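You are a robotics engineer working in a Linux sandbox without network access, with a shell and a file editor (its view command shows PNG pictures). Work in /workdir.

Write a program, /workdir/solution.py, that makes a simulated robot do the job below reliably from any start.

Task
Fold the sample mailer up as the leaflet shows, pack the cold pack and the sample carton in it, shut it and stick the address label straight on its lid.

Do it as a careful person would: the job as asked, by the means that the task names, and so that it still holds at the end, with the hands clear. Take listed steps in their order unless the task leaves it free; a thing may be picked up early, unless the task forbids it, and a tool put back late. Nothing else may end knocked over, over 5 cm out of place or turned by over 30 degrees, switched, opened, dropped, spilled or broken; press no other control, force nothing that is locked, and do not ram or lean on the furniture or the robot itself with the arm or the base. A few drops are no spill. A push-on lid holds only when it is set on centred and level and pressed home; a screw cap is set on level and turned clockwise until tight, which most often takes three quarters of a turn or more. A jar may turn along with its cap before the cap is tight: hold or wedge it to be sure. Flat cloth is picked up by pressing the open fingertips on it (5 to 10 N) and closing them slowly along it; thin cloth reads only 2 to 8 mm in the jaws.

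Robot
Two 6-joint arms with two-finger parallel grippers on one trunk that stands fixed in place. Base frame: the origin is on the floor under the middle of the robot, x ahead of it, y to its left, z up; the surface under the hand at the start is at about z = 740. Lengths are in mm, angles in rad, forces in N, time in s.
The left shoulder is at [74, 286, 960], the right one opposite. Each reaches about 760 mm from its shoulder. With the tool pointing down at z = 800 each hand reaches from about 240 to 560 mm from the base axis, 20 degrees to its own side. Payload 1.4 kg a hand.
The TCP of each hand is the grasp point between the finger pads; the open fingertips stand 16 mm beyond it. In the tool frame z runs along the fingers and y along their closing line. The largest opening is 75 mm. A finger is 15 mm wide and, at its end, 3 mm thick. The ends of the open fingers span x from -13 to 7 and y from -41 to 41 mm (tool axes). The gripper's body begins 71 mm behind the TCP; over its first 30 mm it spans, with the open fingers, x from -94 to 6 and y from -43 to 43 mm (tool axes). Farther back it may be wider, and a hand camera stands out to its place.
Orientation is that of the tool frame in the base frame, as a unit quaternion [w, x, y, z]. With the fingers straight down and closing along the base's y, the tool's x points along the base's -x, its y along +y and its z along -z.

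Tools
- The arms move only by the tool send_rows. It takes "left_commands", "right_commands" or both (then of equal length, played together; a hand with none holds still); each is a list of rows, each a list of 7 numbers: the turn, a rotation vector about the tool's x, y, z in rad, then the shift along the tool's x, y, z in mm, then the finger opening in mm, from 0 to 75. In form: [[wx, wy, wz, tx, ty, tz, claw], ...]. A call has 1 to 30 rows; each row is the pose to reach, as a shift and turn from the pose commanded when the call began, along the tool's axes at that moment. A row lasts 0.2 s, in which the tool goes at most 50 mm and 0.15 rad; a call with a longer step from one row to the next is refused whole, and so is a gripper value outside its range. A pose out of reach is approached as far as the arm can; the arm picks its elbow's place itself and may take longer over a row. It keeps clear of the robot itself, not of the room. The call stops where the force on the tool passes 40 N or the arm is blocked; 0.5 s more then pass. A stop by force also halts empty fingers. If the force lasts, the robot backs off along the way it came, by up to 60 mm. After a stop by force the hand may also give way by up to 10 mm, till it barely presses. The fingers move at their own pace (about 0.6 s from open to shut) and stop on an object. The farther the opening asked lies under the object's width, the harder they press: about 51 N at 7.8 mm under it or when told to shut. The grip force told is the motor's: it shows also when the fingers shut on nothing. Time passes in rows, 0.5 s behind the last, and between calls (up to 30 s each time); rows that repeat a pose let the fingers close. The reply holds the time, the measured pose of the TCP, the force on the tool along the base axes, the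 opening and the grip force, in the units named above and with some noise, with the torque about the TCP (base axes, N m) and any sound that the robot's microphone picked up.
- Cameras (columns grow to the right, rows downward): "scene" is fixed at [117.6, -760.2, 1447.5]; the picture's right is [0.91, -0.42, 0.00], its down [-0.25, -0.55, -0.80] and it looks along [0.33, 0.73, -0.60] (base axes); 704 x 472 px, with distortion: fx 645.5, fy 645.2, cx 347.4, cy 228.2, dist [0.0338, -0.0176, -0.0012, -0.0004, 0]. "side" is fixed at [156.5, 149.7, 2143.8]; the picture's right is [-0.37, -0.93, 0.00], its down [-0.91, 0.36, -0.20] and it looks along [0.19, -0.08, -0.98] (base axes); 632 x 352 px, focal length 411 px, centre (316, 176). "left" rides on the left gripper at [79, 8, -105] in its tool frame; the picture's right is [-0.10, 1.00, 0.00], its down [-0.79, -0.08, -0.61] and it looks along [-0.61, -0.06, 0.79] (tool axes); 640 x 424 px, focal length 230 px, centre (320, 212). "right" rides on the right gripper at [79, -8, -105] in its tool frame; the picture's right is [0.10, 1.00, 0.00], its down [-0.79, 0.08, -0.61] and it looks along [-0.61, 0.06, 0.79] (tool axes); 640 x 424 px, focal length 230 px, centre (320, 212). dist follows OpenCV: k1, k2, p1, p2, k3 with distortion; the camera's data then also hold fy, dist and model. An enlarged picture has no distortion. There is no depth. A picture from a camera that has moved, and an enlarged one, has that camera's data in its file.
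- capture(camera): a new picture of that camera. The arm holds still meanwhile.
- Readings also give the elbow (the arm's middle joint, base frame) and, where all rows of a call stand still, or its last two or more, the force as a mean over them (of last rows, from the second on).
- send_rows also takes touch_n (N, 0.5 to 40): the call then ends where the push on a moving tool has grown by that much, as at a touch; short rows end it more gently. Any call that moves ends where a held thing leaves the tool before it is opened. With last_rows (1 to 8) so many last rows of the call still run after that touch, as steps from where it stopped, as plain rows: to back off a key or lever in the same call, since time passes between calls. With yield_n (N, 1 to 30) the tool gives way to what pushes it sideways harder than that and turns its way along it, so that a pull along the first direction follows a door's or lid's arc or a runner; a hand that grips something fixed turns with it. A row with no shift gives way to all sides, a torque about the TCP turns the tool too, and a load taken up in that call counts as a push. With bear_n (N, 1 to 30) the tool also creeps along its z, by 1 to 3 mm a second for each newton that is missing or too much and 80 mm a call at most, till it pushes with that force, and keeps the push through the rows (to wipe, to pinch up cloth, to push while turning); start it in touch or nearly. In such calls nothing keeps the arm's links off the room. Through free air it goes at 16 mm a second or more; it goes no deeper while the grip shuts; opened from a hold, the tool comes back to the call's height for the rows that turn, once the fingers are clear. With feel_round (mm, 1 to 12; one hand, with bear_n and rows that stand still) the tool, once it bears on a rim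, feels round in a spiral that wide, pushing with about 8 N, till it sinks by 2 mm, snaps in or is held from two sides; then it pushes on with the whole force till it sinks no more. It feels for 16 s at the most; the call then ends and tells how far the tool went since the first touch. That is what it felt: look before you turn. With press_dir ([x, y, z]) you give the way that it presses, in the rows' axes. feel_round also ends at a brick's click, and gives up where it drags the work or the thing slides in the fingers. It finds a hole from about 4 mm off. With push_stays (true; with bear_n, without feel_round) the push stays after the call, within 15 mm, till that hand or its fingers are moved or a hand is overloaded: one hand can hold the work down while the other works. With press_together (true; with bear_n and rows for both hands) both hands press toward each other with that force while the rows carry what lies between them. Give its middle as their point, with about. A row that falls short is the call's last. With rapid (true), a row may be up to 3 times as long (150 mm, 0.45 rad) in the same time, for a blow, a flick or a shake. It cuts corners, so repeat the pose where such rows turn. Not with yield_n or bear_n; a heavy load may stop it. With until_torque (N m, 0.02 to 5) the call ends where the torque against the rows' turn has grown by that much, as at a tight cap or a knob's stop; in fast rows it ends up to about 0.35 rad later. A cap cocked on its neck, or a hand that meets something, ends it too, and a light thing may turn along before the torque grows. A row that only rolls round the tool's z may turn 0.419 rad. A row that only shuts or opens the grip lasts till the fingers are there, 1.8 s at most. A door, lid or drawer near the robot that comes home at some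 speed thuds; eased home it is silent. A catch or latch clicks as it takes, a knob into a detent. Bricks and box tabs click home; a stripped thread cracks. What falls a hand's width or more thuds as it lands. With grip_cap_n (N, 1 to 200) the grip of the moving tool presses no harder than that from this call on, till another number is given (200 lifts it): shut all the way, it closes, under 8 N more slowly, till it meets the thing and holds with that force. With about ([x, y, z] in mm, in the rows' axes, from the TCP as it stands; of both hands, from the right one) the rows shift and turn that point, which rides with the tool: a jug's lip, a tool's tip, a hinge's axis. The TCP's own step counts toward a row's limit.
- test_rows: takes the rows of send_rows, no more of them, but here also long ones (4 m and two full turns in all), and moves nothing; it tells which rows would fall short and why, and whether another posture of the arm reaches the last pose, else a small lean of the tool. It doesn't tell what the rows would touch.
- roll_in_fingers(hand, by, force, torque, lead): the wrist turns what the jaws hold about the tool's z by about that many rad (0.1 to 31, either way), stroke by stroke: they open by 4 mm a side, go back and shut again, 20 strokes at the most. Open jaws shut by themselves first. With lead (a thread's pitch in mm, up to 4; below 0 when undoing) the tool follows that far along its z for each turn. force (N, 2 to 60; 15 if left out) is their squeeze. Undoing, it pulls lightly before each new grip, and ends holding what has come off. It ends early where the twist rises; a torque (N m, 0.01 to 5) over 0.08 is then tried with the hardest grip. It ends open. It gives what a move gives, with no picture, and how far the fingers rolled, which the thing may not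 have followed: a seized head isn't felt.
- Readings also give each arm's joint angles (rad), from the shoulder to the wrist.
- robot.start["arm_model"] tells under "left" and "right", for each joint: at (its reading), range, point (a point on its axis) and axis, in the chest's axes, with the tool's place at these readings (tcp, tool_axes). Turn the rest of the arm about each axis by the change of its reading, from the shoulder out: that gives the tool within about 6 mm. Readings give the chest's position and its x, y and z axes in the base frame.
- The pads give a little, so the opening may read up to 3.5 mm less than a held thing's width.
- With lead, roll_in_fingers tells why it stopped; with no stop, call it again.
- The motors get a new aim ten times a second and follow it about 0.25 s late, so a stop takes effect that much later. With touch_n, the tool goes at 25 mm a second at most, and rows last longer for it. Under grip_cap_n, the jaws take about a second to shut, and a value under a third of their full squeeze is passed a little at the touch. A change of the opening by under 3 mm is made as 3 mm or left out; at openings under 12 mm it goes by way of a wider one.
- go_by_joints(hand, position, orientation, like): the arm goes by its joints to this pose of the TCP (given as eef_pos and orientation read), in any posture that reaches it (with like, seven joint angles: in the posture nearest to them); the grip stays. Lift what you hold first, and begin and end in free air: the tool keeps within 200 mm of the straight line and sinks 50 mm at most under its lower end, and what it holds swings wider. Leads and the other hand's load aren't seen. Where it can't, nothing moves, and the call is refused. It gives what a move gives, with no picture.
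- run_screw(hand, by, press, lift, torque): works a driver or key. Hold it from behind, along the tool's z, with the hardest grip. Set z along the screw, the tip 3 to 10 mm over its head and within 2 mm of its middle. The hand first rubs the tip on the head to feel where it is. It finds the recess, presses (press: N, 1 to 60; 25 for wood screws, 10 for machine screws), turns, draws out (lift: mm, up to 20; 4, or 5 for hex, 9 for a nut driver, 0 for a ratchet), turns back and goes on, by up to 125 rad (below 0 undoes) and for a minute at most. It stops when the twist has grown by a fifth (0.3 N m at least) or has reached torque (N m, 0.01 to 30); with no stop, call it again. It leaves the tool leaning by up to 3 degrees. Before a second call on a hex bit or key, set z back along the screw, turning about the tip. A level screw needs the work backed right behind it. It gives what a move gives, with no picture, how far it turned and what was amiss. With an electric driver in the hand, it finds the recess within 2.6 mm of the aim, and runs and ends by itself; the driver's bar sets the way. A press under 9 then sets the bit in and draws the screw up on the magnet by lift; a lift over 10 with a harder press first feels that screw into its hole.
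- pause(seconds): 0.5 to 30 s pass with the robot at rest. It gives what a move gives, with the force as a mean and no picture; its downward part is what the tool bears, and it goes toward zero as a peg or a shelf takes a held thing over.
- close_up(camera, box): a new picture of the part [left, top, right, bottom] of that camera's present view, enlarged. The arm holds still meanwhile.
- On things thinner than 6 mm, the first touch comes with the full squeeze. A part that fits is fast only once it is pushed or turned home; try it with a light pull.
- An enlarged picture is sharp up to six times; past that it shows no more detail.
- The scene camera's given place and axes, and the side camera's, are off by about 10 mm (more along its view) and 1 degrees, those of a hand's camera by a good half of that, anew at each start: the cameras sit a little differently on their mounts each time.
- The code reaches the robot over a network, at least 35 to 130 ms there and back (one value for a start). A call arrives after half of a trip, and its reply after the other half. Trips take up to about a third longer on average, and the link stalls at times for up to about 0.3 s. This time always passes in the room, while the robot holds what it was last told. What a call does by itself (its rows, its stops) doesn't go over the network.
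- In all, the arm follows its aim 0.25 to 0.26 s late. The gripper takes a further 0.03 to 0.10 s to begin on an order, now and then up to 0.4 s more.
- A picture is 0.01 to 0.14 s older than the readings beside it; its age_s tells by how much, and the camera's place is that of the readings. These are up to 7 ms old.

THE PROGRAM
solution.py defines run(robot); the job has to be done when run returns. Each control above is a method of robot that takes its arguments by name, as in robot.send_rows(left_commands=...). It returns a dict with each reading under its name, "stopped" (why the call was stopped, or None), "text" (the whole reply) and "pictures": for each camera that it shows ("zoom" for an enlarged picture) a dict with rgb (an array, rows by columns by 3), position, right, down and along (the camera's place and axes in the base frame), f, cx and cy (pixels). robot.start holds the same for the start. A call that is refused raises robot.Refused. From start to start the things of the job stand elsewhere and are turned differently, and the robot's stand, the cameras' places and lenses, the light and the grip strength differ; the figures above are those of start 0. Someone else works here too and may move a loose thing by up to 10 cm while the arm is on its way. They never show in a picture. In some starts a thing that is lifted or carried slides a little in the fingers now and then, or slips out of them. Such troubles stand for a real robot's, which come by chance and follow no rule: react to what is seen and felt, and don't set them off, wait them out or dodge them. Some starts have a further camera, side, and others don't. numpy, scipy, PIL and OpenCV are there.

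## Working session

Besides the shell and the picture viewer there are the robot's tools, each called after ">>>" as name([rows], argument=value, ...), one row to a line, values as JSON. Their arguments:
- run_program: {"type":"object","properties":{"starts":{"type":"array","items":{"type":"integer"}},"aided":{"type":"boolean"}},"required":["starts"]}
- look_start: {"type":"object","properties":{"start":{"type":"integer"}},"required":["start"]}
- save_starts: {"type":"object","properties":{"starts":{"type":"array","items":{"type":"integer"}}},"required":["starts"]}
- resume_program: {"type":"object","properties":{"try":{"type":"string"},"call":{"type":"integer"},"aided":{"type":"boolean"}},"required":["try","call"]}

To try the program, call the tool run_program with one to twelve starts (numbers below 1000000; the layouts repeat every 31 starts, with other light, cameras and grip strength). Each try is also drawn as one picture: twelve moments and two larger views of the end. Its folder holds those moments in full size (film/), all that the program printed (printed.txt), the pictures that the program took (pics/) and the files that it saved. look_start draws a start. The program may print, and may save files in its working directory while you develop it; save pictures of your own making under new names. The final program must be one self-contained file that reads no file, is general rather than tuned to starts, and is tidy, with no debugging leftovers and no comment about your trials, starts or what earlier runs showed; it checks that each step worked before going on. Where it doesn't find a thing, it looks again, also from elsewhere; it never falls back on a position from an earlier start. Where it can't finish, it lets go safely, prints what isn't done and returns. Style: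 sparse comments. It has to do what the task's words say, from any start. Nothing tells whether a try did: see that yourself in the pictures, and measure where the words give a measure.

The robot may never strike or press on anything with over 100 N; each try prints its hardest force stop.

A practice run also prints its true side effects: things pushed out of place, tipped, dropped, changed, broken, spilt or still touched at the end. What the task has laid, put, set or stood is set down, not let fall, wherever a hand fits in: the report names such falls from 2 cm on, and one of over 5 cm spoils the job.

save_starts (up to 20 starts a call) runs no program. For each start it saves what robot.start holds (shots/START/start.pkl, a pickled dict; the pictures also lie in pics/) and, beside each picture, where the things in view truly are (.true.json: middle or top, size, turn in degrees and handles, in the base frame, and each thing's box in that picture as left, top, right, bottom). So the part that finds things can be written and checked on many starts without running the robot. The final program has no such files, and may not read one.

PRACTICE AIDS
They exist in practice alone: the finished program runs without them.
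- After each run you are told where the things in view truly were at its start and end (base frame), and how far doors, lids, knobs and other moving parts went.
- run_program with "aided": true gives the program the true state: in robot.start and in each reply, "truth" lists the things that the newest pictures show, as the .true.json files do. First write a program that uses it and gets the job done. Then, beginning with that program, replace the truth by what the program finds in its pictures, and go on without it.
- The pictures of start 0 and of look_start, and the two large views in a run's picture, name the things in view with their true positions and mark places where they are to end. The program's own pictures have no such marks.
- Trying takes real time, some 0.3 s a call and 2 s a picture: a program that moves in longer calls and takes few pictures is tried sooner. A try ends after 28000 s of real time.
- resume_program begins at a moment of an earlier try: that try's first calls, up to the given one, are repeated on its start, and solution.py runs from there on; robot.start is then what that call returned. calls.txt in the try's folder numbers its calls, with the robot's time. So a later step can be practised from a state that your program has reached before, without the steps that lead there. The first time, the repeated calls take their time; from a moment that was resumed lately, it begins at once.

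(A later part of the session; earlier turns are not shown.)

```bash
cd /workdir; cat src/e_box.py src/e_fit.py src/f_way.py
```

```text
# ---------------------------------------------------------------- the mailer

def mirrored(points, s):
    return np.array([(s * x, y) for x, y in points], float)


def whole(half):
    return np.array(half + [(-x, y) for x, y in half[::-1]], float)


EAR = [(85, 62), (136, 62), (140.4, 65.8), (140.4, 103.5), (115.1, 117.4), (85, 119.4)]
WING = [(76.7, 123.5), (86, 125.3), (94, 128.7), (104, 135.7), (114.2, 146.2), (123.8, 159.3), (131.8, 172.4),
        (131.8, 210.2), (76.7, 230)]
INNER = [(158.1, -56), (220.1, -52.8), (220.1, 52.8), (158.1, 56)]

# Each panel: its parent, a point of its crease, the way from the crease into it, its outline. All as they lie flat.
PANELS = {
    "floor": (None, (0, 0), (1, 0), rectangle(-88.2, 88.2, -59, 59)),
    "front": ("floor", (0, -59), (0, -1), whole([(86.3, -59), (86.3, -121.3)] + HALF[4:0:-1])),
    "back": ("floor", (0, 59), (0, 1), rectangle(-86.3, 86.3, 59, 122.2)),
    "lid": ("back", (0, 122.2), (0, 1), rectangle(-78, 78, 122.2, 236.8)),
    "tuck": ("lid", (0, 236.8), (0, 1), whole([(73, 236.8)] + HALF[-5:])),
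}
for hand_name, sign in (("left", -1), ("right", 1)):
    PANELS.update({
        hand_name + " front ear": ("front", (85 * sign, 0), (sign, 0), mirrored(EAR, sign) * (1, -1)),
        hand_name + " back ear": ("back", (85 * sign, 0), (sign, 0), mirrored(EAR, sign)),
        hand_name + " outer": ("floor", (88.2 * sign, 0), (sign, 0), mirrored(rectangle(88.2, 151.4, -60.3, 60.3), sign)),
        hand_name + " top": (hand_name + " outer", (151.4 * sign, 0), (sign, 0), mirrored(rectangle(151.4, 158.1, -56, 56), sign)),
        hand_name + " inner": (hand_name + " top", (158.1 * sign, 0), (sign, 0), mirrored(INNER, sign)),
        hand_name + " wing": ("lid", (76.7 * sign, 0), (sign, 0), mirrored(WING, sign)),
    })


def frame(panel, angles):
    """Where a panel's flat coordinates go, in the mailer's frame, with the creases at these angles."""
    parent, (x, y), (dx, dy), _ = PANELS[panel]
    if parent is None:
        return np.eye(4)
    R, P = rot(np.radians(angles.get(panel, 0)) * vec(dy, -dx, 0)), vec(x, y, CARD / 2)
    return frame(parent, angles) @ pose(R, P - R @ P)


def spot(panel, angles, x, y, z=CARD / 2):
    return tf(frame(panel, angles), (x, y, z))


def tool(point, heading=90.0, tilt=0.0, roll=0.0, lean=0.0):
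    """A tip pose in the mailer's frame, for the left hand.

    The fingers tilt so that they point toward heading, and lean to its left. With no roll the jaws close across that
    heading and the camera is underneath; roll turns the hand counterclockwise as seen from above.
    """
    return pose(rz(heading) @ ry(-tilt) @ rx(lean) @ rz(roll) @ DOWN, point)


def for_hand(hand, T):
    """The left hand's pose, or its mirror image for the right hand."""
    return T if hand == "left" else np.diag([-1.0, 1, 1, 1]) @ T @ np.diag([1.0, -1, 1, 1])


@functools.cache
def hull(gap, depth=0):
    """Points on the hand, in the tip frame, from that far behind the tip on."""
    points = [(x, s * (gap / 2 + thick), -d) for d in range(depth, 88, 8) for s in (-1, 1) for thick in (0, 3 + 0.2 * d)
              for x in np.linspace(7, -13 - 0.75 * max(0, d - 25), 2 + d // 25)]
    points += [(x, y, z) for x in np.linspace(-94, 6, 5) for y in np.linspace(-52, 52, 5) for z in (-87, -117)]
    points += [(35 * np.cos(a) - 44, 35 * np.sin(a), z) for a in np.arange(8) * np.pi / 4 for z in range(-130, -231, -25)]
    points += [(x, 0, -125) for x in (20, 40)] + [(79 + x, y, z - 121) for x in (-16, 16) for y in (-20, 20) for z in (-16, 12)]
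    return np.array(points, float)


# ---------------------------------------------------------------- finding the partly folded mailer

CREASES = list(PANELS)[1:]


def lineage(panel):
    return [] if panel is None else [panel] + lineage(PANELS[panel][0])


def panel_rim(outline):
    """Points on an outline, each with its outward direction."""
    P, D = edge_points([outline], 5)
    return P, np.c_[D[:, 1], -D[:, 0]] * np.sign(cv2.contourArea(np.float32(outline), True))


RIMS = [panel_rim(outline) for *_, outline in PANELS.values()]
CHARTS = [cv2.fillPoly(np.zeros((640, 640), np.uint8), [np.int32(np.round((outline + 320) * 16))], 1, shift=4) for *_, outline in PANELS.values()]
MOVES = np.array([[crease in lineage(panel) for crease in CREASES] for panel in PANELS])


class Outlines:
    """The edges of the mailer's panels that a picture should show, and what it does show across them."""

    def __init__(self, view):
        rgb = cv2.GaussianBlur(view.rgb.astype(np.float32), (0, 0), 0.8)
        self.view, self.red, self.tint = view, rgb[..., 0].copy(), rgb[..., 0] - rgb[..., 2]
        self.card, self.open = view.mask("card"), view.open()

    def expect(self, frames):
        """The edges' points, the directions across them, their panels, and which of them have no card behind."""
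        eye, parts = self.view.pose[:3, 3], []
        for k, (F, (P, N)) in enumerate(zip(frames, RIMS)):
            e = tf(inv(F), eye)
            facing = np.sum((e[:2] - P) * N, 1) > 0
            X, side = np.c_[P, CARD * (facing != (e[2] > CARD / 2))], np.c_[N, 0 * facing]
            across = np.cross(X - e, np.c_[-N[:, 1], N[:, 0], 0 * facing])
            across /= np.linalg.norm(across, axis=1)[:, None]
            across *= np.sign(np.sum(across * (side + (0, 0, 1) * (X[:, 2:] - CARD / 2)), 1))[:, None]
            parts.append((tf(F, X), across @ F[:3, :3].T, np.full(len(P), k)))
        X, N, panel = map(np.concatenate, zip(*parts))
        shown = sample(self.open, self.view.project(X)) > 0.99
        X, N, panel = X[shown], N[shown], panel[shown]
        probes, behind = np.stack([X, X + 3 * N]), []
        for F, chart in zip(frames, CHARTS):
            e, ray = tf(inv(F), eye), (probes - eye) @ F[:3, :3]
            t = (CARD / 2 - e[2]) / (ray[..., 2] + 1e-9)
            cell = np.clip(e[:2] + t[..., None] * ray[..., :2] + 320.5, 0, 639).astype(int)
            behind.append(np.where((t > 0) & (chart[cell[..., 1], cell[..., 0]] > 0), (t - 1) * np.linalg.norm(ray, axis=-1), np.inf))
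        behind = np.array(behind)
        behind[panel, :, np.arange(len(X))] = np.inf
        depth, ground = behind[:, 1].min(0), behind[:, 1].argmin(0)
        normals = np.array([F[:3, 2] for F in frames])
        marked = (depth > 10) | (abs(np.sum(normals[panel] * normals[ground], 1)) < 0.85)
        kept = (behind[:, 0].min(0) > -4) & (depth > -5) & marked
        return X[kept], N[kept], panel[kept], np.isinf(depth[kept])

    def find(self, X, N, outer, reach):
        """For each point, how far across its edge the picture has one, and how clear that is (0 to 1)."""
        s = np.arange(-reach - 3, reach + 3.01, 0.5)
        u = self.view.project(X)
        pixels = u[:, None] + (self.view.project(X + N) - u)[:, None] * s[:, None]
        red, tint, card, free = (sample(image, pixels) for image in (self.red, self.tint, self.card, self.open))
        s, rows = s[6:-6], np.arange(len(X))
        silhouette = (tint[:, 4:-8] - tint[:, 8:-4]) * card[:, :-12] * (1 - card[:, 12:]) / (0.4 * tint.max(1, keepdims=True) + 8)
        shading = abs(red[:, 4:-8] - red[:, 8:-4]) * card[:, :-12] / (0.3 * red.max(1, keepdims=True) + 8)
        drop = np.where(outer[:, None], silhouette, shading) * (free[:, 12:] > 0.99)
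        k = np.clip(np.argmax(drop * (1 - 0.4 * abs(s) / reach), 1), 1, len(s) - 2)
        before, peak, after = drop[rows, k - 1], drop[rows, k], drop[rows, k + 1]
        offset = s[k] + 0.25 * np.clip((before - after) / np.minimum(before - 2 * peak + after, -1e-3), -2, 2)
        return offset, np.clip(1.5 * peak - 0.2, 0, 1) * np.where(outer, 1, 0.6)


def frames_of(M, angles):
    return [M @ frame(panel, angles) for panel in PANELS]


def mailer_points(M, angles):
    """Points on the rims and in the middles of all panels."""
    flat_points = [np.vstack([P[::3], P.mean(0)]) for P, _ in RIMS]
    return np.vstack([tf(F, np.c_[P, 0 * P[:, 0]]) for F, P in zip(frames_of(M, angles), flat_points)])


def search_place(pictures, M, angles, reach, turn):
    """The place near M at which the silhouette fits the card's colour best."""
    steps = np.arange(-reach, reach + 1, 5.0)
    shifts = np.array([(x, y, 0) for x in steps for y in steps])
    edges, options = [], []
    for picture in pictures:
        X, N, _, outer = picture.expect(frames_of(M, angles))
        every = slice(None, None, 1 + int(outer.sum() / 120))
        if outer.any():
            edges.append((picture, tf(inv(M), np.stack([X - 4 * N, X + 4 * N])[:, outer][:, every])))
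    for yaw in np.arange(-turn, turn + 1, 3.0):
        T, scores = M @ pose(rz(yaw)), -np.linalg.norm(shifts, axis=1) / 50 - abs(yaw) / 20
        for picture, probes in edges:
            inside, outside = sample(picture.card, picture.view.project(tf(T, probes)[:, None] + shifts[:, None]))
            scores = scores + np.sum(inside * (1 - outside), 1)
        options.append((scores.max(), shift(*shifts[scores.argmax()]) @ T))
    return best(options)[1]


def search_angle(pictures, M, angles, crease):
    """The angle of a crease at which the edges that move with it are seen best."""
    tried, scores = angles.get(crease, 0) + np.arange(-100, 101, 3.0), []
    tried = tried[(tried > -25) & (tried < 150)]
    for angle in tried:
        frames, score = frames_of(M, {**angles, crease: angle}), -abs(angle - angles.get(crease, 0)) / 25
        for picture in pictures:
            X, N, panel, outer = picture.expect(frames)
            own = MOVES[panel, CREASES.index(crease)]
            if own.any():
                score += np.sum(picture.find(X[own], N[own], outer[own], 2)[1] - np.where(outer[own], 0.35, 0.17))
        scores.append(score)
    return tried[np.argmax(scores)]


def refine(pictures, M, angles, spreads, reaches):
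    """Fits place and angles to the edges; also gives the share of the silhouette that then lies on one."""
    start, count = vec(*[angles.get(c, 0) for c in CREASES]), len(CREASES)
    stiffness = np.r_[1e-4, 1e-4, 1e-3, 1 / spreads ** 2, np.full(3 * len(pictures), 1.0)]
    x = np.zeros(len(stiffness))
    for reach in reaches:
        now = flat(*(M[:2, 3] + x[:2]), yaw_of(M) + x[2])
        frames = frames_of(now, dict(zip(CREASES, start + x[3:3 + count])))
        pivots = np.array([tf(F, (*p, CARD / 2)) for F, (_, p, _, _) in zip(frames, PANELS.values())])[1:]
        axes = np.array([F[:3, :3] @ (d[1], -d[0], 0) for F, (_, _, d, _) in zip(frames, PANELS.values())])[1:]
        rows = []
        for k, picture in enumerate(pictures):
            X, N, panel, outer = picture.expect(frames)
            if len(X):
                own = slice(3 + count + 3 * k, 6 + count + 3 * k)
                J = np.zeros((len(X), len(x)))
                J[:, :2], J[:, own] = N[:, :2], N
                J[:, 2] = np.radians(np.cross(X - now[:3, 3], N)[:, 2])
                J[:, 3:3 + count] = np.radians(np.sum(np.cross(X[:, None] - pivots, N[:, None]) * axes, -1)) * MOVES[panel]
                rows.append((J, *picture.find(X + x[own], N, outer, reach), outer))
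        if not rows:
            return M, angles, 0
        J, offset, clear, outer = map(np.concatenate, zip(*rows))
        step = np.zeros(len(x))
        for softness in (0.6, 0.35, 0.25, 0.25):
            w = 0.3 * clear / (1 + ((offset - J @ step) / (softness * reach + 0.3)) ** 2) ** 2
            step = np.linalg.solve(J.T @ (J * w[:, None]) + np.diag(stiffness), J.T @ (w * offset) - stiffness * x)
        x = x + step
    share = np.sum(outer & (clear > 0.2) & (abs(offset - J @ step) < 1.5)) / (outer.sum() + 20)
    return flat(*(M[:2, 3] + x[:2]), yaw_of(M) + x[2]), dict(zip(CREASES, start + x[3:3 + count])), share


def fit_mailer(views, M, angles, loose, far=False):
    """The mailer's place and angles, of which the loose ones may be far off, and how well they fit (0 to 1)."""
    pictures = [Outlines(view) for view in views]
    if angles["back"] > 20 and angles["left outer"] < 45:
        loose = {"front", "back", *loose}
    spreads = vec(*[15 if crease in loose else 5 for crease in CREASES])
    M = search_place(pictures, M, angles, *((125, 36) if far else (30, 9)))
    M, rough, _ = refine(pictures, M, angles, spreads, (8, 6, 4))
    for crease in sorted(loose, key=lambda c: (len(lineage(c)), c)):
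        rough[crease] = search_angle(pictures, M, {**rough, crease: angles.get(crease, 0)}, crease)
    return refine(pictures, M, {**angles, **{c: rough[c] for c in ("front", "back", *loose)}}, spreads, (8, 6, 4, 3, 2, 2))


# ---------------------------------------------------------------- ways through free air

def solid(T, low, high):
    """A box between two corners in the frame T: the inverse of its middle's pose, and its half sizes."""
    low, high = vec(*low), vec(*high)
    return inv(T @ shift(*(low + high) / 2)), abs(high - low) / 2


BEAM = solid(np.eye(4), (-75, -436, 805), (170, 436, 865))
TABLETOP = solid(np.eye(4), (0, -900, 600), (1200, 900, TABLE))


def mailer_solids(M, angles):
    return [solid(M @ frame(name, angles), (*outline.min(0), 0), (*outline.max(0), CARD)) for name, (*_, outline) in PANELS.items()]


def body(hand, q, points):
    """Points of the tip frame, and some on the wrist and forearm, in the base frame."""
    frames = links(hand, q)[0]
    wrist = [(x, y, z) for x in (230, 325) for y in (-38, 38) for z in (220, 290, 360)]
    forearm = [(x, y, z) for x in range(50, 250, 45) for y in (-35, 35) for z in (290, 360)]
    return np.vstack([tf(frames[-1] @ pose(DOWN, (221, 0, 67.7)), points), tf(frames[3], wrist), tf(frames[2], forearm)])


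def distances(points, solids):
    """For each cloud of points, its least distance from the boxes, negative inside."""
    least = np.full(points.shape[:-2], np.inf)
    for F, half in solids:
        d = abs(tf(F, points)) - half
        least = np.minimum(least, (np.linalg.norm(np.maximum(d, 0), axis=-1) + np.minimum(d.max(-1), 0)).min(-1))
    return least


def ease(hand, poses, solids, points):
    """1 where the joints and these points of the hand have ample room in all poses, under 0 where they have none."""
    joints = (min(margin(hand, T) for T in poses) - 0.05) / 0.3
    return joints if joints < 0 else min(1, joints, distances(np.array([tf(T, points) for T in poses]), solids).min() / 25)


def plan_way(hand, A, B, solids, gap, load=None):
    """Poses to swing through from A to B that leave room to the solids, B the last."""
    points = hull(gap) if load is None else np.vstack([hull(gap), load])
    rng = np.random.default_rng(1)
    a, b = inverse(hand, A), inverse(hand, B)
    if a is None or b is None:
        raise Trouble(f"the {hand} hand does not reach {B[:3, 3].round()}")
    vias = [shift(dx, 0, dz) @ T @ shift(0, 0, -back) for T in (A, B) for dx, dz, back in (
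        (0, 0, 40), (0, 0, 90), (0, 40, 0), (0, 100, 0), (0, 180, 0), (-70, 40, 0), (0, 60, 60))]
    vias += [shift(*rng.normal((-20, 60 * SIDE[hand], 70), 80)) @ between(A, B, rng.uniform()) for _ in range(70)]
    nodes = np.array([a, b] + [inverse(hand, T) for T in vias + [park(hand)] if margin(hand, T) > 0.08])
    room = distances(np.array([body(hand, q, points) for q in nodes]), solids)
    kept = np.r_[0, 1, 2 + np.flatnonzero(room[2:] > min(20, room[:2].min() + 5))]
    nodes, room = nodes[kept], np.minimum(room[kept], 28)
    tips = np.array([forward(hand, q)[:3, 3] for q in nodes])
    cost = np.maximum(np.linalg.norm(tips - tips[:, None], axis=-1), 250 * abs(nodes - nodes[:, None]).max(-1)) + 30
    checked = set()
    while True:
        before = dijkstra(cost, indices=0, return_predecessors=True)[1]
        way = [1]
        while way[0] != 0:
            way.insert(0, before[way[0]])
        fresh = [(i, j) for i, j in zip(way, way[1:]) if (i, j) not in checked]
        if not fresh or len(checked) > 500:
            return [forward(hand, nodes[i]) for i in way[1:]]
        for i, j in fresh:
            s = np.linspace(0, 1, int(cost[i, j] / 18) + 2)
            left = distances(np.array([body(hand, nodes[i] + t * (nodes[j] - nodes[i]), points) for t in s]), solids)
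            wanted = np.minimum(28, 0.15 * cost[i, j] * np.minimum(s, 1 - s) + np.where(s < 0.5, room[i], room[j]) - 3)
            cost[i, j] = cost[j, i] = cost[i, j] + 3 * np.sum(np.maximum(0, wanted - left) ** 2)
            checked |= {(i, j), (j, i)}
```

```bash
cd /workdir; cat src/f_room.py src/g_bench.py
```

```text
# ---------------------------------------------------------------- the room

class Block:
    """An upright box on the table: its pose, its half sizes, its height."""

    def __init__(self, place, half, height):
        self.place, self.half, self.height = place, vec(*half), height

    def beside(self, P):
        """Level distances of points from it, negative inside."""
        d = abs((P[..., :2] - self.place[:2, 3]) @ self.place[:2, :2]) - self.half
        return np.linalg.norm(np.maximum(d, 0), axis=-1) + np.minimum(d.max(-1), 0)

    def solid(self):
        return solid(self.place, (*-self.half, -100), (*self.half, self.height))


class Room:
    """What the hands and the blank have to keep clear of."""

    def __init__(self):
        self.blocks = {"feeder": Block(flat(500, -340, 0), (270, 280), 80), "leaflet": Block(flat(800, 0, 0), (160, 500), 260)}
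        self.edge, self.overhang = flat(250, 0, 0), []

    def inland(self, P):
        return (P - self.edge[:2, 3]) @ self.edge[:2, 0]

    def solids(self, but=None):
        return [BEAM] + self.overhang + [block.solid() for name, block in self.blocks.items() if name != but]


# ---------------------------------------------------------------- pushing the flat blank

CENTRE, SPREAD = vec(0, 58), 150.0
# Seats for a fingertip in the outline: the place, the open side, how far off it a push may point.
SEATS = [((0, -117), -90, 55), ((0, 298), 90, 10)] + [
    ((s * x, y), 90 + s * (side - 90), cone) for s in (-1, 1) for (x, y), side, cone in (
        ((147, -66), -45, 55), ((147, 66), 45, 55), ((103, 126), 20, 80), ((80, 238), 35, 45), ((200, -60), -90, 10),
        ((200, 60), 90, 10), ((226, 0), 0, 10), ((79, 262), 0, 10), ((138, 192), 0, 10), ((70, -127), -90, 10))]
RIM = edge_points([OUTLINE], 22, 4)[0]


def carried(states, points):
    """Points of the blank for states (x, y, yaw in rad)."""
    c, s = np.cos(states[..., 2:]), np.sin(states[..., 2:])
    return np.stack([states[..., :1] + c * points[..., 0] - s * points[..., 1],
                     states[..., 1:2] + s * points[..., 0] + c * points[..., 1]], -1)


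def strokes():
    """Every push: its seat, the seat's open side, and the blank's path in its own frame."""
    seats, sides, paths = [], [], []
    for point, side, cone in SEATS:
        for off in np.linspace(-cone, cone, 3 + 2 * int(cone / 20)):
            f, r = rz(side + 180 + off)[:2, 0], np.subtract(point, CENTRE)
            w = (r[0] * f[1] - r[1] * f[0]) / SPREAD ** 2 + 1e-7
            pole = CENTRE + vec(-f[1], f[0]) / w
            speed = abs(w) * np.linalg.norm(point - pole)
            for length in (10, 20, 35, 60, 100, 160, 240)[:7 if cone > 10 else 5]:
                a = np.linspace(0, 1, 7) * length * w / speed
                turned = carried(np.c_[0 * a, 0 * a, a], pole[None])[:, 0]
                seats.append(point), sides.append(rz(side)[:2, 0]), paths.append(np.c_[pole - turned, a])
    return np.array(seats, float), np.array(sides), np.array(paths)


def plan_strokes(room, M, goal, depth=5, width=30):
    """First strokes of the best ways found to push the blank from M to goal, the best one first."""
    seats, sides, paths = strokes()
    target = vec(*tf(goal, (*CENTRE, 0))[:2], np.radians(yaw_of(goal)))

    def crowding(states):
        rim = carried(states, RIM)
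        total = np.maximum(0, 55 - room.inland(carried(states, CENTRE[None])[..., 0, :])) / 10
        for block in room.blocks.values():
            total = total + np.maximum(0, 14 - block.beside(rim).min(-1)) / (10 if block.height > 40 else 25)
        return total

    def remainder(states):
        away = np.linalg.norm(carried(states, CENTRE[None])[..., 0, :] - target[:2], axis=-1)
        off = np.hypot(away, 150 * wrap(states[..., 2] - target[2], 2 * np.pi))
        return off / 60 + 1.5 * np.clip((off - 6) / 10, 0, 1)

    states, spent, first = vec(*M[:2, 3], np.radians(yaw_of(M)))[None], np.zeros(1), None
    least = np.full(len(paths), np.inf)
    for _ in range(depth):
        ways = np.concatenate([carried(states[:, None], paths[None, ..., :2]), (states[:, None, None, 2] + paths[..., 2])[..., None]], -1)
        tips = np.concatenate([carried(ways[:, :, 0], (seats + 24 * sides)[None, :, None]),
                               carried(ways[:, :, ::2], seats[None, :, None, None])[..., 0, :]], 2)
        reach = np.min([np.maximum(abs(np.linalg.norm(tips - shoulder(h)[:2], axis=-1) - 380).max(-1), 110) for h in HANDS], 0)
        fit = (reach < 190) & (room.inland(tips).min(-1) > 14) & (tips[..., 0].min(-1) > 228)
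        for block in room.blocks.values():
            fit &= block.beside(tips).min(-1) > (50 if block.height > 40 else 24)
        node, stroke = np.nonzero(fit)
        ends = ways[node, stroke, -1]
        cost = spent[node] + 0.6 + (reach[node, stroke] - 110) / 200
        kept = np.argsort(cost + remainder(ends))[:25 * width]
        node, stroke, ends, cost = node[kept], stroke[kept], ends[kept], cost[kept]
        cost += np.maximum(0, crowding(ways[node, stroke, 2::2]).max(-1) - 0.9 * crowding(states)[node])
        origin = stroke if first is None else first[node]
        np.minimum.at(least, origin, cost + remainder(ends))
        order = np.argsort(cost + remainder(ends))
        cells = np.round(ends[order] / (25, 25, 0.15))
        kept = order[np.sort(np.unique(cells, axis=0, return_index=True)[1])[:width]]
        states, spent, first = ends[kept], cost[kept], origin[kept]
    return [(seats[k], sides[k], paths[k]) for k in np.argsort(least)[:12] if np.isfinite(least[k])]


def reaching(hand, point, roll):
    """A tip pose at a point near the table, leaning outward as far as its distance asks."""
    d = point[:2] - shoulder(hand)[:2]
    return tool(point, np.degrees(np.arctan2(d[1], d[0])), np.clip((np.linalg.norm(d) - 370) / 5, 0, 42), roll)


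def stroke_poses(room, M, seat, side, path):
    """The hand that suits a stroke best and its poses: above, down, seated, along. None if neither can."""
    points = [(*(seat + 24 * side), 70), (*(seat + 24 * side), -1)] + [(*p, -1) for p in carried(path, seat[None])[:, 0]]
    options = []
    for hand in HANDS:
        for roll in range(-90, 91, 30):
            poses = [reaching(hand, p, roll) @ shift(3 * abs(roll) / 90, 0, 0) for p in tf(M, points)]
            if inverse(hand, poses[1]) is not None:
                options.append((ease(hand, poses, room.solids(), hull(0)) - abs(roll) / 900 - np.linalg.norm(poses[4][:3, 3] - shoulder(hand)) / 2000, hand, poses))
    return max((o for o in options if o[0] > -0.15), key=lambda o: o[0], default=(0, None, None))[1:]


def overlook(solids, hand, point, height=130):
    """A pose from which the hand's camera sees the point well, or None where there is no room for one."""
    d = point[:2] - shoulder(hand)[:2]
    options = [(-9, None)]
    for pitch in range(0, 46, 9):
        for turn in (0, -25, 25, -50, 50):
            T = tool((0, 0, 0), np.degrees(np.arctan2(d[1], d[0])) + turn, pitch)
            C = T @ camera_mount(hand)
            gaze = C[:3, 2] - 0.25 * C[:3, 1]
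            T[:3, 3] = point + vec(0, 0, height) - (C[:3, 3] - gaze * (height + C[2, 3]) / gaze[2]) * (1, 1, 0)
            if margin(hand, T) > 0.05 and distances(body(hand, inverse(hand, T), hull(60)), solids) > 25:
                options.append((ease(hand, [T], solids, hull(60)) - pitch / 150 - abs(turn) / 200, T))
    return best(options)[1]


# ---------------------------------------------------------------- working on the mailer

# N mm a degree that the creases take while they spring.
STIFF = {"front": 5.5, "back": 5.5, "lid": 4.7, "tuck": 4.4, "ear": 1.7, "outer": 3.5, "top": 3.5, "inner": 3.5, "wing": 3.2}
FINGER = np.array([(x, s * (3 + 0.2 * d), -d) for d in range(0, 50, 2) for s in (-1, 1) for x in (7, 0, -8 - 0.2 * d)], float)


def insisting(failure, tries=3):
    """Makes a step that tells whether it has worked be repeated until it has."""
    def wrap_step(step):
        @functools.wraps(step)
        def repeated(*args):
            for _ in range(tries):
                with contextlib.suppress(Miss):
                    if step(*args):
                        return
            raise Trouble(failure)
        return repeated
    return wrap_step


def other(hand):
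    return HANDS[hand == "left"]


def hinged(y, angle):
    return about((0, y, 0), rx(angle))


def against(panel, angles, x, y, *attitude):
    """The pose in which the shut fingers touch the panel's outer face at this place."""
    T = tool(spot(panel, angles, x, y, 0), *attitude)
    F = frame(panel, angles)
    points, outline = tf(inv(F) @ T, FINGER), PANELS[panel][3].astype(np.float32)
    depth = max([z for x, y, z in points if cv2.pointPolygonTest(outline, (x, y), False) >= 0], default=0)
    return shift(*(-depth * F[:3, 2])) @ T


class Bench:
    """Moves given in the mailer's frame for the left hand; the right hand makes their mirror image."""

    def __init__(self, robot):
        self.rig, self.room = Rig(robot), Room()
        self.M, self.angles = None, dict.fromkeys(CREASES, 0.0)
        self.survey, self.things = Survey(self.rig), {}
        self.stages, self.sites, self.swept, self.stage = None, None, None, 0
        self.watching, self.pull = set(), 2.0

    def moment(self, crease, angle):
        """What it takes to bend a crease this far from where it rests."""
        return STIFF[crease.split()[-1]] * max(0, min(angle - self.angles[crease], 0.443 * angle + 5))

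    def bent(self, crease, angle):
        """Notes the set that a crease keeps after being bent this far."""
        self.angles[crease] = max(self.angles[crease], 0.557 * (angle - 9))

    def axes(self, hand):
        return self.M[:3, :3] * (SIDE[hand], 1, 1)

    def place(self, hand, T):
        return self.M @ for_hand(hand, T)

    def tip(self, hand):
        return for_hand(hand, inv(self.M) @ self.rig.tip(hand))

    def goal(self, hand):
        return for_hand(hand, inv(self.M) @ self.rig.arms[hand].goal)

    def gap(self, hand):
        return self.rig.arms[hand].gap

    def pinches(self, hand):
        """Whether the shut fingers have card between them."""
        return self.rig.arms[hand].claw == 0 and 1 < self.gap(hand) < 12

    def do(self, hand, legs, free=False, braced=False, **options):
        """Follows legs; when braced, the other hand pushes back as it holds the mailer."""
        legs = [(None if T is None else self.place(hand, T), step, self.axes(hand) @ force, claw, hold)
                for T, step, force, claw, hold in legs]
        return self.rig.follow(hand, legs, free, other(hand) if braced else None, **options)

    def solids(self, hand, but=None):
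        """All that this hand has to keep clear of."""
        return [TABLETOP] + self.room.solids(but) + mailer_solids(self.M, self.angles) + self.rig.arms[other(hand)].solids()

    def carry(self, hand, T, load=None, claw=None):
        """Takes the hand through free air to a pose given in the base frame; tells whether it has got there."""
        arm, idle, self.watching = self.rig.arms[hand], self.watching - {hand}, set()
        for watcher in idle:
            self.travel(watcher, park(watcher))
        if arm.astray:
            with contextlib.suppress(self.rig.robot.Refused):
                self.rig.jump(hand, arm.goal)
        gap = round(max(arm.gap, claw or 0))
        way = plan_way(hand, arm.goal, T, self.solids(hand), gap, load)
        done = self.rig.follow(hand, [to(P, 0, claw=claw) for P in way] + [to()], free=True)
        if abs(arm.command - arm.q).max() > 0.07:
            arm.goal, arm.astray, done = arm.true(), True, False
        return done

    def travel(self, hand, T, claw=None):
        there = max(apart(T, self.rig.arms[hand].goal)) < 0.01 and claw in (None, self.rig.arms[hand].claw)
        if not (there or self.carry(hand, T, claw=claw) or self.carry(hand, T, claw=claw)):
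            raise Trouble(f"the {hand} hand was stopped on its way")

    def approach(self, hand, claw, start, *legs):
        """Travels to a pose in the mailer's frame and goes on from there, still in free air."""
        self.travel(hand, self.place(hand, start), claw)
        if not self.do(hand, legs, free=True) or apart(self.tip(hand), self.goal(hand))[0] > 12:
            self.do(hand, [to(leg[0], 12) for leg in legs[-2::-1] if leg[0] is not None] + [to(start, 15)])
            self.look([hand])
            raise Miss(f"something is in the {hand} hand's way")

    def eased(self, hand):
        """Legs that take the push off."""
        return [to(force=self.axes(hand).T @ self.rig.arms[hand].force * 0.4), to()]

    @insisting("the mailer could not be held down")
    def hold(self, hand, T, force):
        """Sets the shut fingers down at T and bears on it."""
        self.lift_off(hand)
        self.approach(hand, 0, raised(T, 45), to(raised(T, 12), 20))
        return self.do(hand, [to(T, 4), to(force=-force / 2 * UP), to(force=-force * UP, hold=1)])

    def lift_off(self, hand, height=30):
        if self.rig.arms[hand].force.any():
            self.do(hand, self.eased(hand) + [to(raised(self.goal(hand), height), 12)])

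    def let_go(self, hand, claw=30, distance=75):
        self.do(hand, self.eased(hand) + [to(claw=claw, hold=3), to(backed(self.goal(hand), distance), 12)], grip_cap_n=200)

    def sweep(self, hand, stages, step=5):
        """Follows stages of (pose, panel axes, push in those axes), adding what the push falls short."""
        extra = np.zeros(3)
        for stage in stages:
            self.do(hand, [to(T, step, R @ (push + extra)) for T, R, push in stage], braced=True)
            _, R, push = stage[-1]
            short = R.T @ self.axes(hand).T @ self.rig.shortfall(hand)
            extra = np.clip(extra + 0.8 * short, (-2, -2, -0.6 * push[2]), (2, 2, 2 + 0.6 * push[2]))

    def next_site(self):
        self.stage += 1
        return self.sites[self.stage]

    def off_next_site(self):
        distance, turn = apart(self.M, self.sites[self.stage + 1])
        return distance > 18 or turn > 0.1

    def move_on(self, hand, press=12):
        """Slides the mailer to the site of the next stage with the hand that holds it."""
        site = self.next_site()
        for _ in range(2):
            distance, turn = apart(self.M, site)
            if distance > 9 or turn > 0.05:
                self.travel(other(hand), park(other(hand)))
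                grip = pose(self.goal(hand)[:3, :3], self.tip(hand)[:3, 3])
                there = for_hand(hand, inv(self.M) @ site @ for_hand(hand, grip))
                self.do(hand, self.eased(hand) + [to(raised(grip, 5), 3), to(raised(there, 5), 7, hold=1)])
                self.rig.settle(hand, 2)
                self.do(hand, [to(there, 3, hold=1), to(force=-press * UP, hold=1)])
                self.M = site
                self.look([other(hand)])

    def lookout(self, hand, headings=(15, 30, 0, 45)):
        """Takes the hand to where its camera sees the mailer from the side and above."""
        options = []
        for k, heading in enumerate(headings):
            for back, height in ((105, 215), (140, 200), (70, 250)):
                T = self.place(hand, shift(0, 20, 0) @ pose(rz(heading)) @ tool((-back, 0, height), 0, 22))
                options.append((ease(hand, [T], self.solids(hand), hull(60)) - k / 30 - abs(back - 105) / 700, T))
        T, watching, self.watching = best(options)[1], self.watching, set()
        if apart(T, self.rig.arms[hand].goal)[0] > 30:
            self.travel(hand, T, 60)
        self.watching = watching | {hand}

    def pictures(self, room):
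        points = np.vstack([mailer_points(self.M, self.angles) + d for d in room * np.vstack([np.eye(3), -np.eye(3)[:2]])])
        return [view for view in (self.rig.zoom(name, points) for name in (*HANDS, *self.rig.mounts)) if view]

    def look(self, hands, *loose):
        """Finds the mailer's place and angles anew; the hands named are free to go and look.

        With no hand free, unclear pictures leave all as it was expected.
        """
        for far, headings in ((False, (15, 30, 0, 45)), (True, (15, 30, 0, 45)), (True, (60, 75, 45))):
            for hand in hands:
                self.lookout(hand, headings)
            M, angles, share = fit_mailer(self.pictures(130 if far else 35), self.M, self.angles, loose, far)
            if share > 0.52:
                self.M, self.angles = M, angles
            if share > 0.52 or not hands:
                return
        raise Trouble("the mailer does not lie as expected")


class StandIn:
    """A rig that moves nothing, on which all goes well, and which notes the poses asked of it."""

    def __init__(self):
        self.arms, self.poses, self.heard = {hand: Arm(hand) for hand in HANDS}, [], ""
        for hand, arm in self.arms.items():
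            arm.goal = park(hand)

    def follow(self, hand, legs, *_, **__):
        arm = self.arms[hand]
        for T, _, force, claw, _ in legs:
            arm.goal, arm.claw = arm.goal if T is None else T, arm.claw if claw is None else claw
            arm.force, arm.gap, self.heard = force, max(arm.claw, CARD), "click"
            if not any(h == hand and max(apart(P, arm.goal) * vec(1, 100)) < 14 for h, P, _ in self.poses):
                self.poses.append((hand, arm.goal, round(arm.claw)))
        return True

    def tip(self, hand):
        return self.arms[hand].goal

    def shortfall(self, hand):
        return np.zeros(3)

    def settle(self, *_):
        pass


class Rehearsal(Bench):
    """Goes through the folding without the robot, to learn the poses of each stage and the room that it takes."""

    def __init__(self, steps):
        self.rig, self.M, self.angles, self.stage = StandIn(), np.eye(4), dict.fromkeys(CREASES, 0.0), 0
        self.stages = [(self.rig.poses, mailer_points(self.M, self.angles))]
        for step in steps:
            step(self)

    def next_site(self):
        self.rig.poses = [(hand, arm.goal, round(arm.claw)) for hand, arm in self.rig.arms.items() if arm.force.any()]
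        self.stages.append((self.rig.poses, mailer_points(self.M, self.angles)))
        return self.M

    def off_next_site(self):
        return True

    def travel(self, hand, T, claw=None):
        self.rig.follow(hand, [to(T, claw=claw)])

    def lookout(self, *_):
        pass

    def look(self, *_):
        pass
```

```bash
cd /workdir; cat src/h_setup.py src/m_run.py
```

```text
# ---------------------------------------------------------------- making ready

LABEL, GOODS = "address label", ("cold pack", "sample carton")


def calibrate(b, count):
    """Measures arms and cameras on the blank where it lies; tells whether it has lain still meanwhile."""
    b.survey.moved(b.M)
    b.survey.add_fixed()
    for hand in HANDS:
        b.survey.tour(hand, count, b.solids(hand))
        b.travel(hand, park(hand))
    b.survey.add_fixed()
    if not b.survey.solve():
        return False
    b.M = b.survey.blank()
    return True


def views_of_table(b):
    views = [b.rig.look(name) for name in b.rig.mounts]
    for hand in HANDS:
        b.travel(hand, aimed((300, 130 * SIDE[hand], 910), -75 * SIDE[hand], 10), 60)
        views.append(b.rig.look(hand))
        b.travel(hand, park(hand))
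    return views


@insisting("the flat mailer could not be found")
def find_mailer(b):
    b.M = search_blank(b.rig.lenses.values() if b.M is None else views_of_table(b))[1]
    return calibrate(b, 6)


def note(b, name, T):
    _, length, width, height = THINGS[name]
    place = flat(*T[:2, 3], wrap(yaw_of(T) + 90, 180) - 90)
    b.things[name] = raised(place, height)
    if name == LABEL:
        b.room.blocks["feeder"] = Block(place @ shift(0, 61, 0), (60, 59), height)
        b.room.overhang = [solid(b.things[name], (-47, -24, -3), (47, 22, 3))]
    else:
        b.room.blocks[name] = Block(place, (length / 2, width / 2), 2 * height)


def likely_places(b, hand, name, views):
    """Where to look for a thing: where it was last seen, round that, where other pictures show it, then all over."""
    if name in b.things:
        last = b.things[name][:2, 3]
        yield from (last + out * unit(last - shoulder(hand)[:2]) for out in (0, -80, 80))
        b.travel(hand, park(hand))
        views = [b.rig.look(camera) for camera in b.rig.mounts]
    yield from (T[:2, 3] for T in (sighting(view, name) for view in views) if T is not None)
    yield from (vec(x, y * SIDE[hand]) for y in (330, 500, 160, 0) for x in (300, 450, 600))


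def find(b, name, views=()):
    """Finds a loose thing and measures its pose from close by."""
    hand = "right" if name == LABEL else "left"
    for place in likely_places(b, hand, name, views):
        for _ in range(3):
            above = overlook(b.solids(hand), hand, vec(*place, TABLE + THINGS[name][3]), 110)
            if above is None:
                break
            b.travel(hand, above, 60)
            T = sighting(b.rig.look(hand), name)
            if T is None:
                break
            if np.linalg.norm(T[:2, 3] - place) < 45:
                return note(b, name, T)
            place = T[:2, 3]
    raise Trouble(f"the {name} could not be found")


def survey_room(b):
    for hand in HANDS:
        b.rig.jump(hand, park(hand))
    find_mailer(b)
    views = views_of_table(b)
    clear, edge = find_leaflet(views)
    if clear > 0.15:
        b.room.blocks["leaflet"] = Block(edge @ shift(150, 0, 0), (150, 240), 260)
    clear, edge = find_table_edge(views)
    if clear > 0.1:
        b.room.edge = edge
    find(b, LABEL, views)
    b.travel("right", park("right"))
    for name in GOODS:
        find(b, name, views)


def rate_site(room, poses, mailer, M):
    """About 1 where the joints, the arms and the mailer all have ample room with the mailer at M, under 0 where not."""
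    joints = (min(margin(hand, M @ T) for hand, T, _ in poses) - 0.05) / 0.25
    if joints < 0:
        return joints - 2
    arms = np.vstack([body(hand, inverse(hand, M @ T), hull(claw)) for hand, T, claw in poses])
    fixed = room.overhang + [block.solid() for name, block in room.blocks.items() if name not in GOODS]
    rates = np.minimum(1, [joints, distances(arms, fixed) / 28, distances(arms, [BEAM]) / 25, distances(mailer, fixed) / 18 + 0.2,
                           room.inland(tf(M, (0, -85, 0))[:2]) / 20])
    return rates.min() + rates.mean() / 3 - abs(yaw_of(M) + 90) / 200


def slid(mailer, before, after):
    return np.vstack([tf(between(before, after, s), mailer) for s in (0.33, 0.67, 1)])


def note_swept(b):
    """Notes what hands and mailer will sweep over near the table."""
    swept = []
    for (poses, mailer), before, site in zip(b.stages, b.sites[:1] + b.sites, b.sites):
        swept += [slid(mailer, before, site)] + [tf(site @ T, hull(claw)) for _, T, claw in poses]
    b.swept = np.vstack([points[points[:, 2] < TABLE + 32] for points in swept])


def choose_sites(b):
    """Finds the best place for each stage of the folding."""
    places = [flat(x, y, yaw) for x in range(345, 436, 15) for y in range(-60, 221, 20) for yaw in (-100, -90, -80)]
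    b.stages = Rehearsal([raise_walls, fold_ears, roll_sides, fold_flaps, shut_lid]).stages

    def rate(k, before, M):
        return rate_site(b.room, b.stages[k][0], slid(b.stages[k][1], before, M), M) - apart(before, M)[0] / 1500

    b.sites = 2 * [best((min(rate(0, M, M), rate(1, M, M)) + 0.2 * np.clip(rate(2, M, M), 0, 1), M) for M in places)[1]]
    for k in range(2, len(b.stages)):
        b.sites.append(best((rate(k, b.sites[-1], M) + 0.1 * (M is b.sites[-1]), M) for M in places)[1])
    note_swept(b)


GRIP = tool((3, 0, -6), 0, 29)


def grasp(b, T, solids):
    """How easy the better grasp of a thing at T is, and the thing's pose turned to suit it."""
    turned = [T @ pose(rz(flip)) for flip in (0, 180)]
    return best((ease("left", [P @ GRIP, raised(P @ GRIP, 60)], solids, hull(75, 24)), P) for P in turned)


def free_spot(b, name):
    """The best move of a thing, in a straight line over the table, to where it is out of the way and easy to grasp."""
    T, block = b.things[name], b.room.blocks[name]
    rim = np.pad(edge_points([rectangle(-1, 1, -1, 1) * block.half], 10)[0], ((0, 0), (0, 1)))
    others = [beside for key, beside in b.room.blocks.items() if key != name]
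    blank, options = mailer_points(b.M, b.angles), []
    for x in range(280, 640, 20):
        for y in np.arange(max(520, *(b.things[good][1, 3] for good in GOODS)), 180, -20):
            move = shift(x - T[0, 3], y - T[1, 3], 0)
            way = [Block(between(block.place, move @ block.place, s), block.half, 0) for s in np.linspace(0.2, 1, 9)]
            rims = np.array([tf(step.place, rim) for step in way])
            passing = min(*(beside.beside(rims).min() for beside in others), *(step.beside(blank).min() for step in way))
            room = min(beside.beside(rims[-1]).min() for beside in others)
            if b.room.inland(rims[-1, :, :2]).min() > 15:
                options.append((200 * min(0.6, grasp(b, move @ T, b.room.solids(name))[0]) + 6 * min(passing, 15) + 2 * min(room, 40)
                                + 5 * min(way[-1].beside(b.swept).min(), 30) - np.linalg.norm(move[:3, 3]) / 8, move))
    return best(options)[1]


def slide(b, name, move):
    """Slides a thing over the table with the fingertips on its top."""
    top = b.things[name][:3, 3] + THINGS[name][3] * UP
    poses = [reaching("left", top + s * move[:3, 3], 0) for s in np.linspace(0, 1, 5)]
    drag = 2.5 * unit(move[:3, 3])
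    b.travel("left", raised(poses[0], 45), 0)
    b.rig.follow("left", [to(raised(poses[0], 10), 15)], free=True)
    b.rig.follow("left", [to(poses[0], 4), to(force=-5 * UP, hold=1), *[to(P, 8, drag - 5 * UP) for P in poses[1:]],
                          to(force=-2 * UP), to(), to(raised(poses[-1], 40), 15)])
    note(b, name, move @ b.things[name])
    find(b, name)


def well_placed(b, name):
    return b.room.blocks[name].beside(b.swept).min() > 14 and grasp(b, b.things[name], b.room.solids(name))[0] > 0.25


def clear_goods(b):
    """Slides the goods out of the way of the folding, and to where the hand can take them."""
    for name in 3 * sorted(GOODS, key=lambda good: -b.things[good][1, 3]):
        if not well_placed(b, name):
            move = free_spot(b, name)
            if np.linalg.norm(move[:3, 3]) > 12:
                slide(b, name, move)


@insisting("the flat mailer was lost from sight")
def locate_blank(b, hand):
    above = overlook(b.solids(hand), hand, tf(b.M, (0, 30, 0)))
    b.travel(hand, park(hand) if above is None else above, 60)
    view = b.rig.look(hand)
    found = find_blank(view, b.M)
    b.M = levelled(view.pose @ found[0]) if found else search_blank(views_of_table(b))[1]
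    return found is not None


def drag(b, hand, poses):
    """Draws the fingertip along the table, pulling as hard as that takes."""
    for A, B in zip(poses, poses[1:]):
        way = unit((B - A)[:3, 3])
        for _ in range(4):
            b.rig.follow(hand, [to(B, 9, b.pull * way - 2.5 * UP)])
            b.pull = np.clip(b.pull + 0.8 * b.rig.shortfall(hand) @ way, 0.5, 8)
            if (B - b.rig.tip(hand))[:3, 3] @ way < (2 if B is poses[-1] else 8):
                break


def push_blank(b):
    """Makes the first stroke of the best way to the site."""
    for seat, side, path in plan_strokes(b.room, b.M, b.sites[1]):
        hand, poses = stroke_poses(b.room, b.M, seat, side, path)
        if hand:
            break
    else:
        raise Trouble("the flat mailer cannot be pushed into place")
    b.travel(other(hand), park(other(hand)))
    b.travel(hand, poses[0], 0)
    b.rig.follow(hand, [to(raised(poses[1], 14), 20), to(poses[1], 5)], free=True)
    b.M = b.M @ flat(*path[-1, :2], np.degrees(path[-1, 2]), 0)
    b.rig.follow(hand, [to(force=-3.5 * UP)])
    drag(b, hand, poses[1:])
    clear = shift(*8 * b.M[:3, :2] @ side) @ poses[-1]
    b.rig.follow(hand, [to(clear, 8), to(raised(clear, 60), 20)])
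    locate_blank(b, hand)


def on_site(b, within):
    distance, turn = apart(b.M, b.sites[1])
    return distance < within and 160 * turn < within


@insisting("the flat mailer does not come into place", 4)
def place_blank(b):
    clear_goods(b)
    locate_blank(b, "left")
    for within in range(10, 40, 2):
        if not on_site(b, within):
            push_blank(b)
    if not on_site(b, 45):
        return False
    b.sites[0] = b.M
    note_swept(b)
    for name in GOODS:
        find(b, name)
    clear_goods(b)
    b.travel("left", park("left"))
    return calibrate(b, 2) and on_site(b, 50)


# ---------------------------------------------------------------- the job

STEPS = [
    ("finding the things", survey_room),
    ("choosing where to work", choose_sites),
    ("laying the blank out", place_blank),
    ("raising the front and back walls", raise_walls),
    ("folding the ears in", fold_ears),
    ("rolling the side walls in", roll_sides),
    ("packing", pack_goods),
    ("folding the lid's flaps", fold_flaps),
    ("shutting the lid", shut_lid),
    ("sticking the label on", stick_label),
]


def withdraw(b):
    """Lets go of what the hands hold and takes them clear."""
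    for hand in HANDS:
        if b.rig.arms[hand].force.any() or b.pinches(hand):
            b.let_go(hand, 40, 60)
    for hand in HANDS:
        b.travel(hand, park(hand), 75)


def run(robot):
    b, todo = Bench(robot), list(STEPS)
    try:
        while todo:
            todo[0][1](b)
            todo.pop(0)
    except (Trouble, robot.Refused) as trouble:
        print(f"Stopped: {trouble}. Not done: {'; '.join(name for name, _ in todo)}.")
    try:
        withdraw(b)
    except (Trouble, robot.Refused) as trouble:
        print(f"The hands are not parked: {trouble}.")
```

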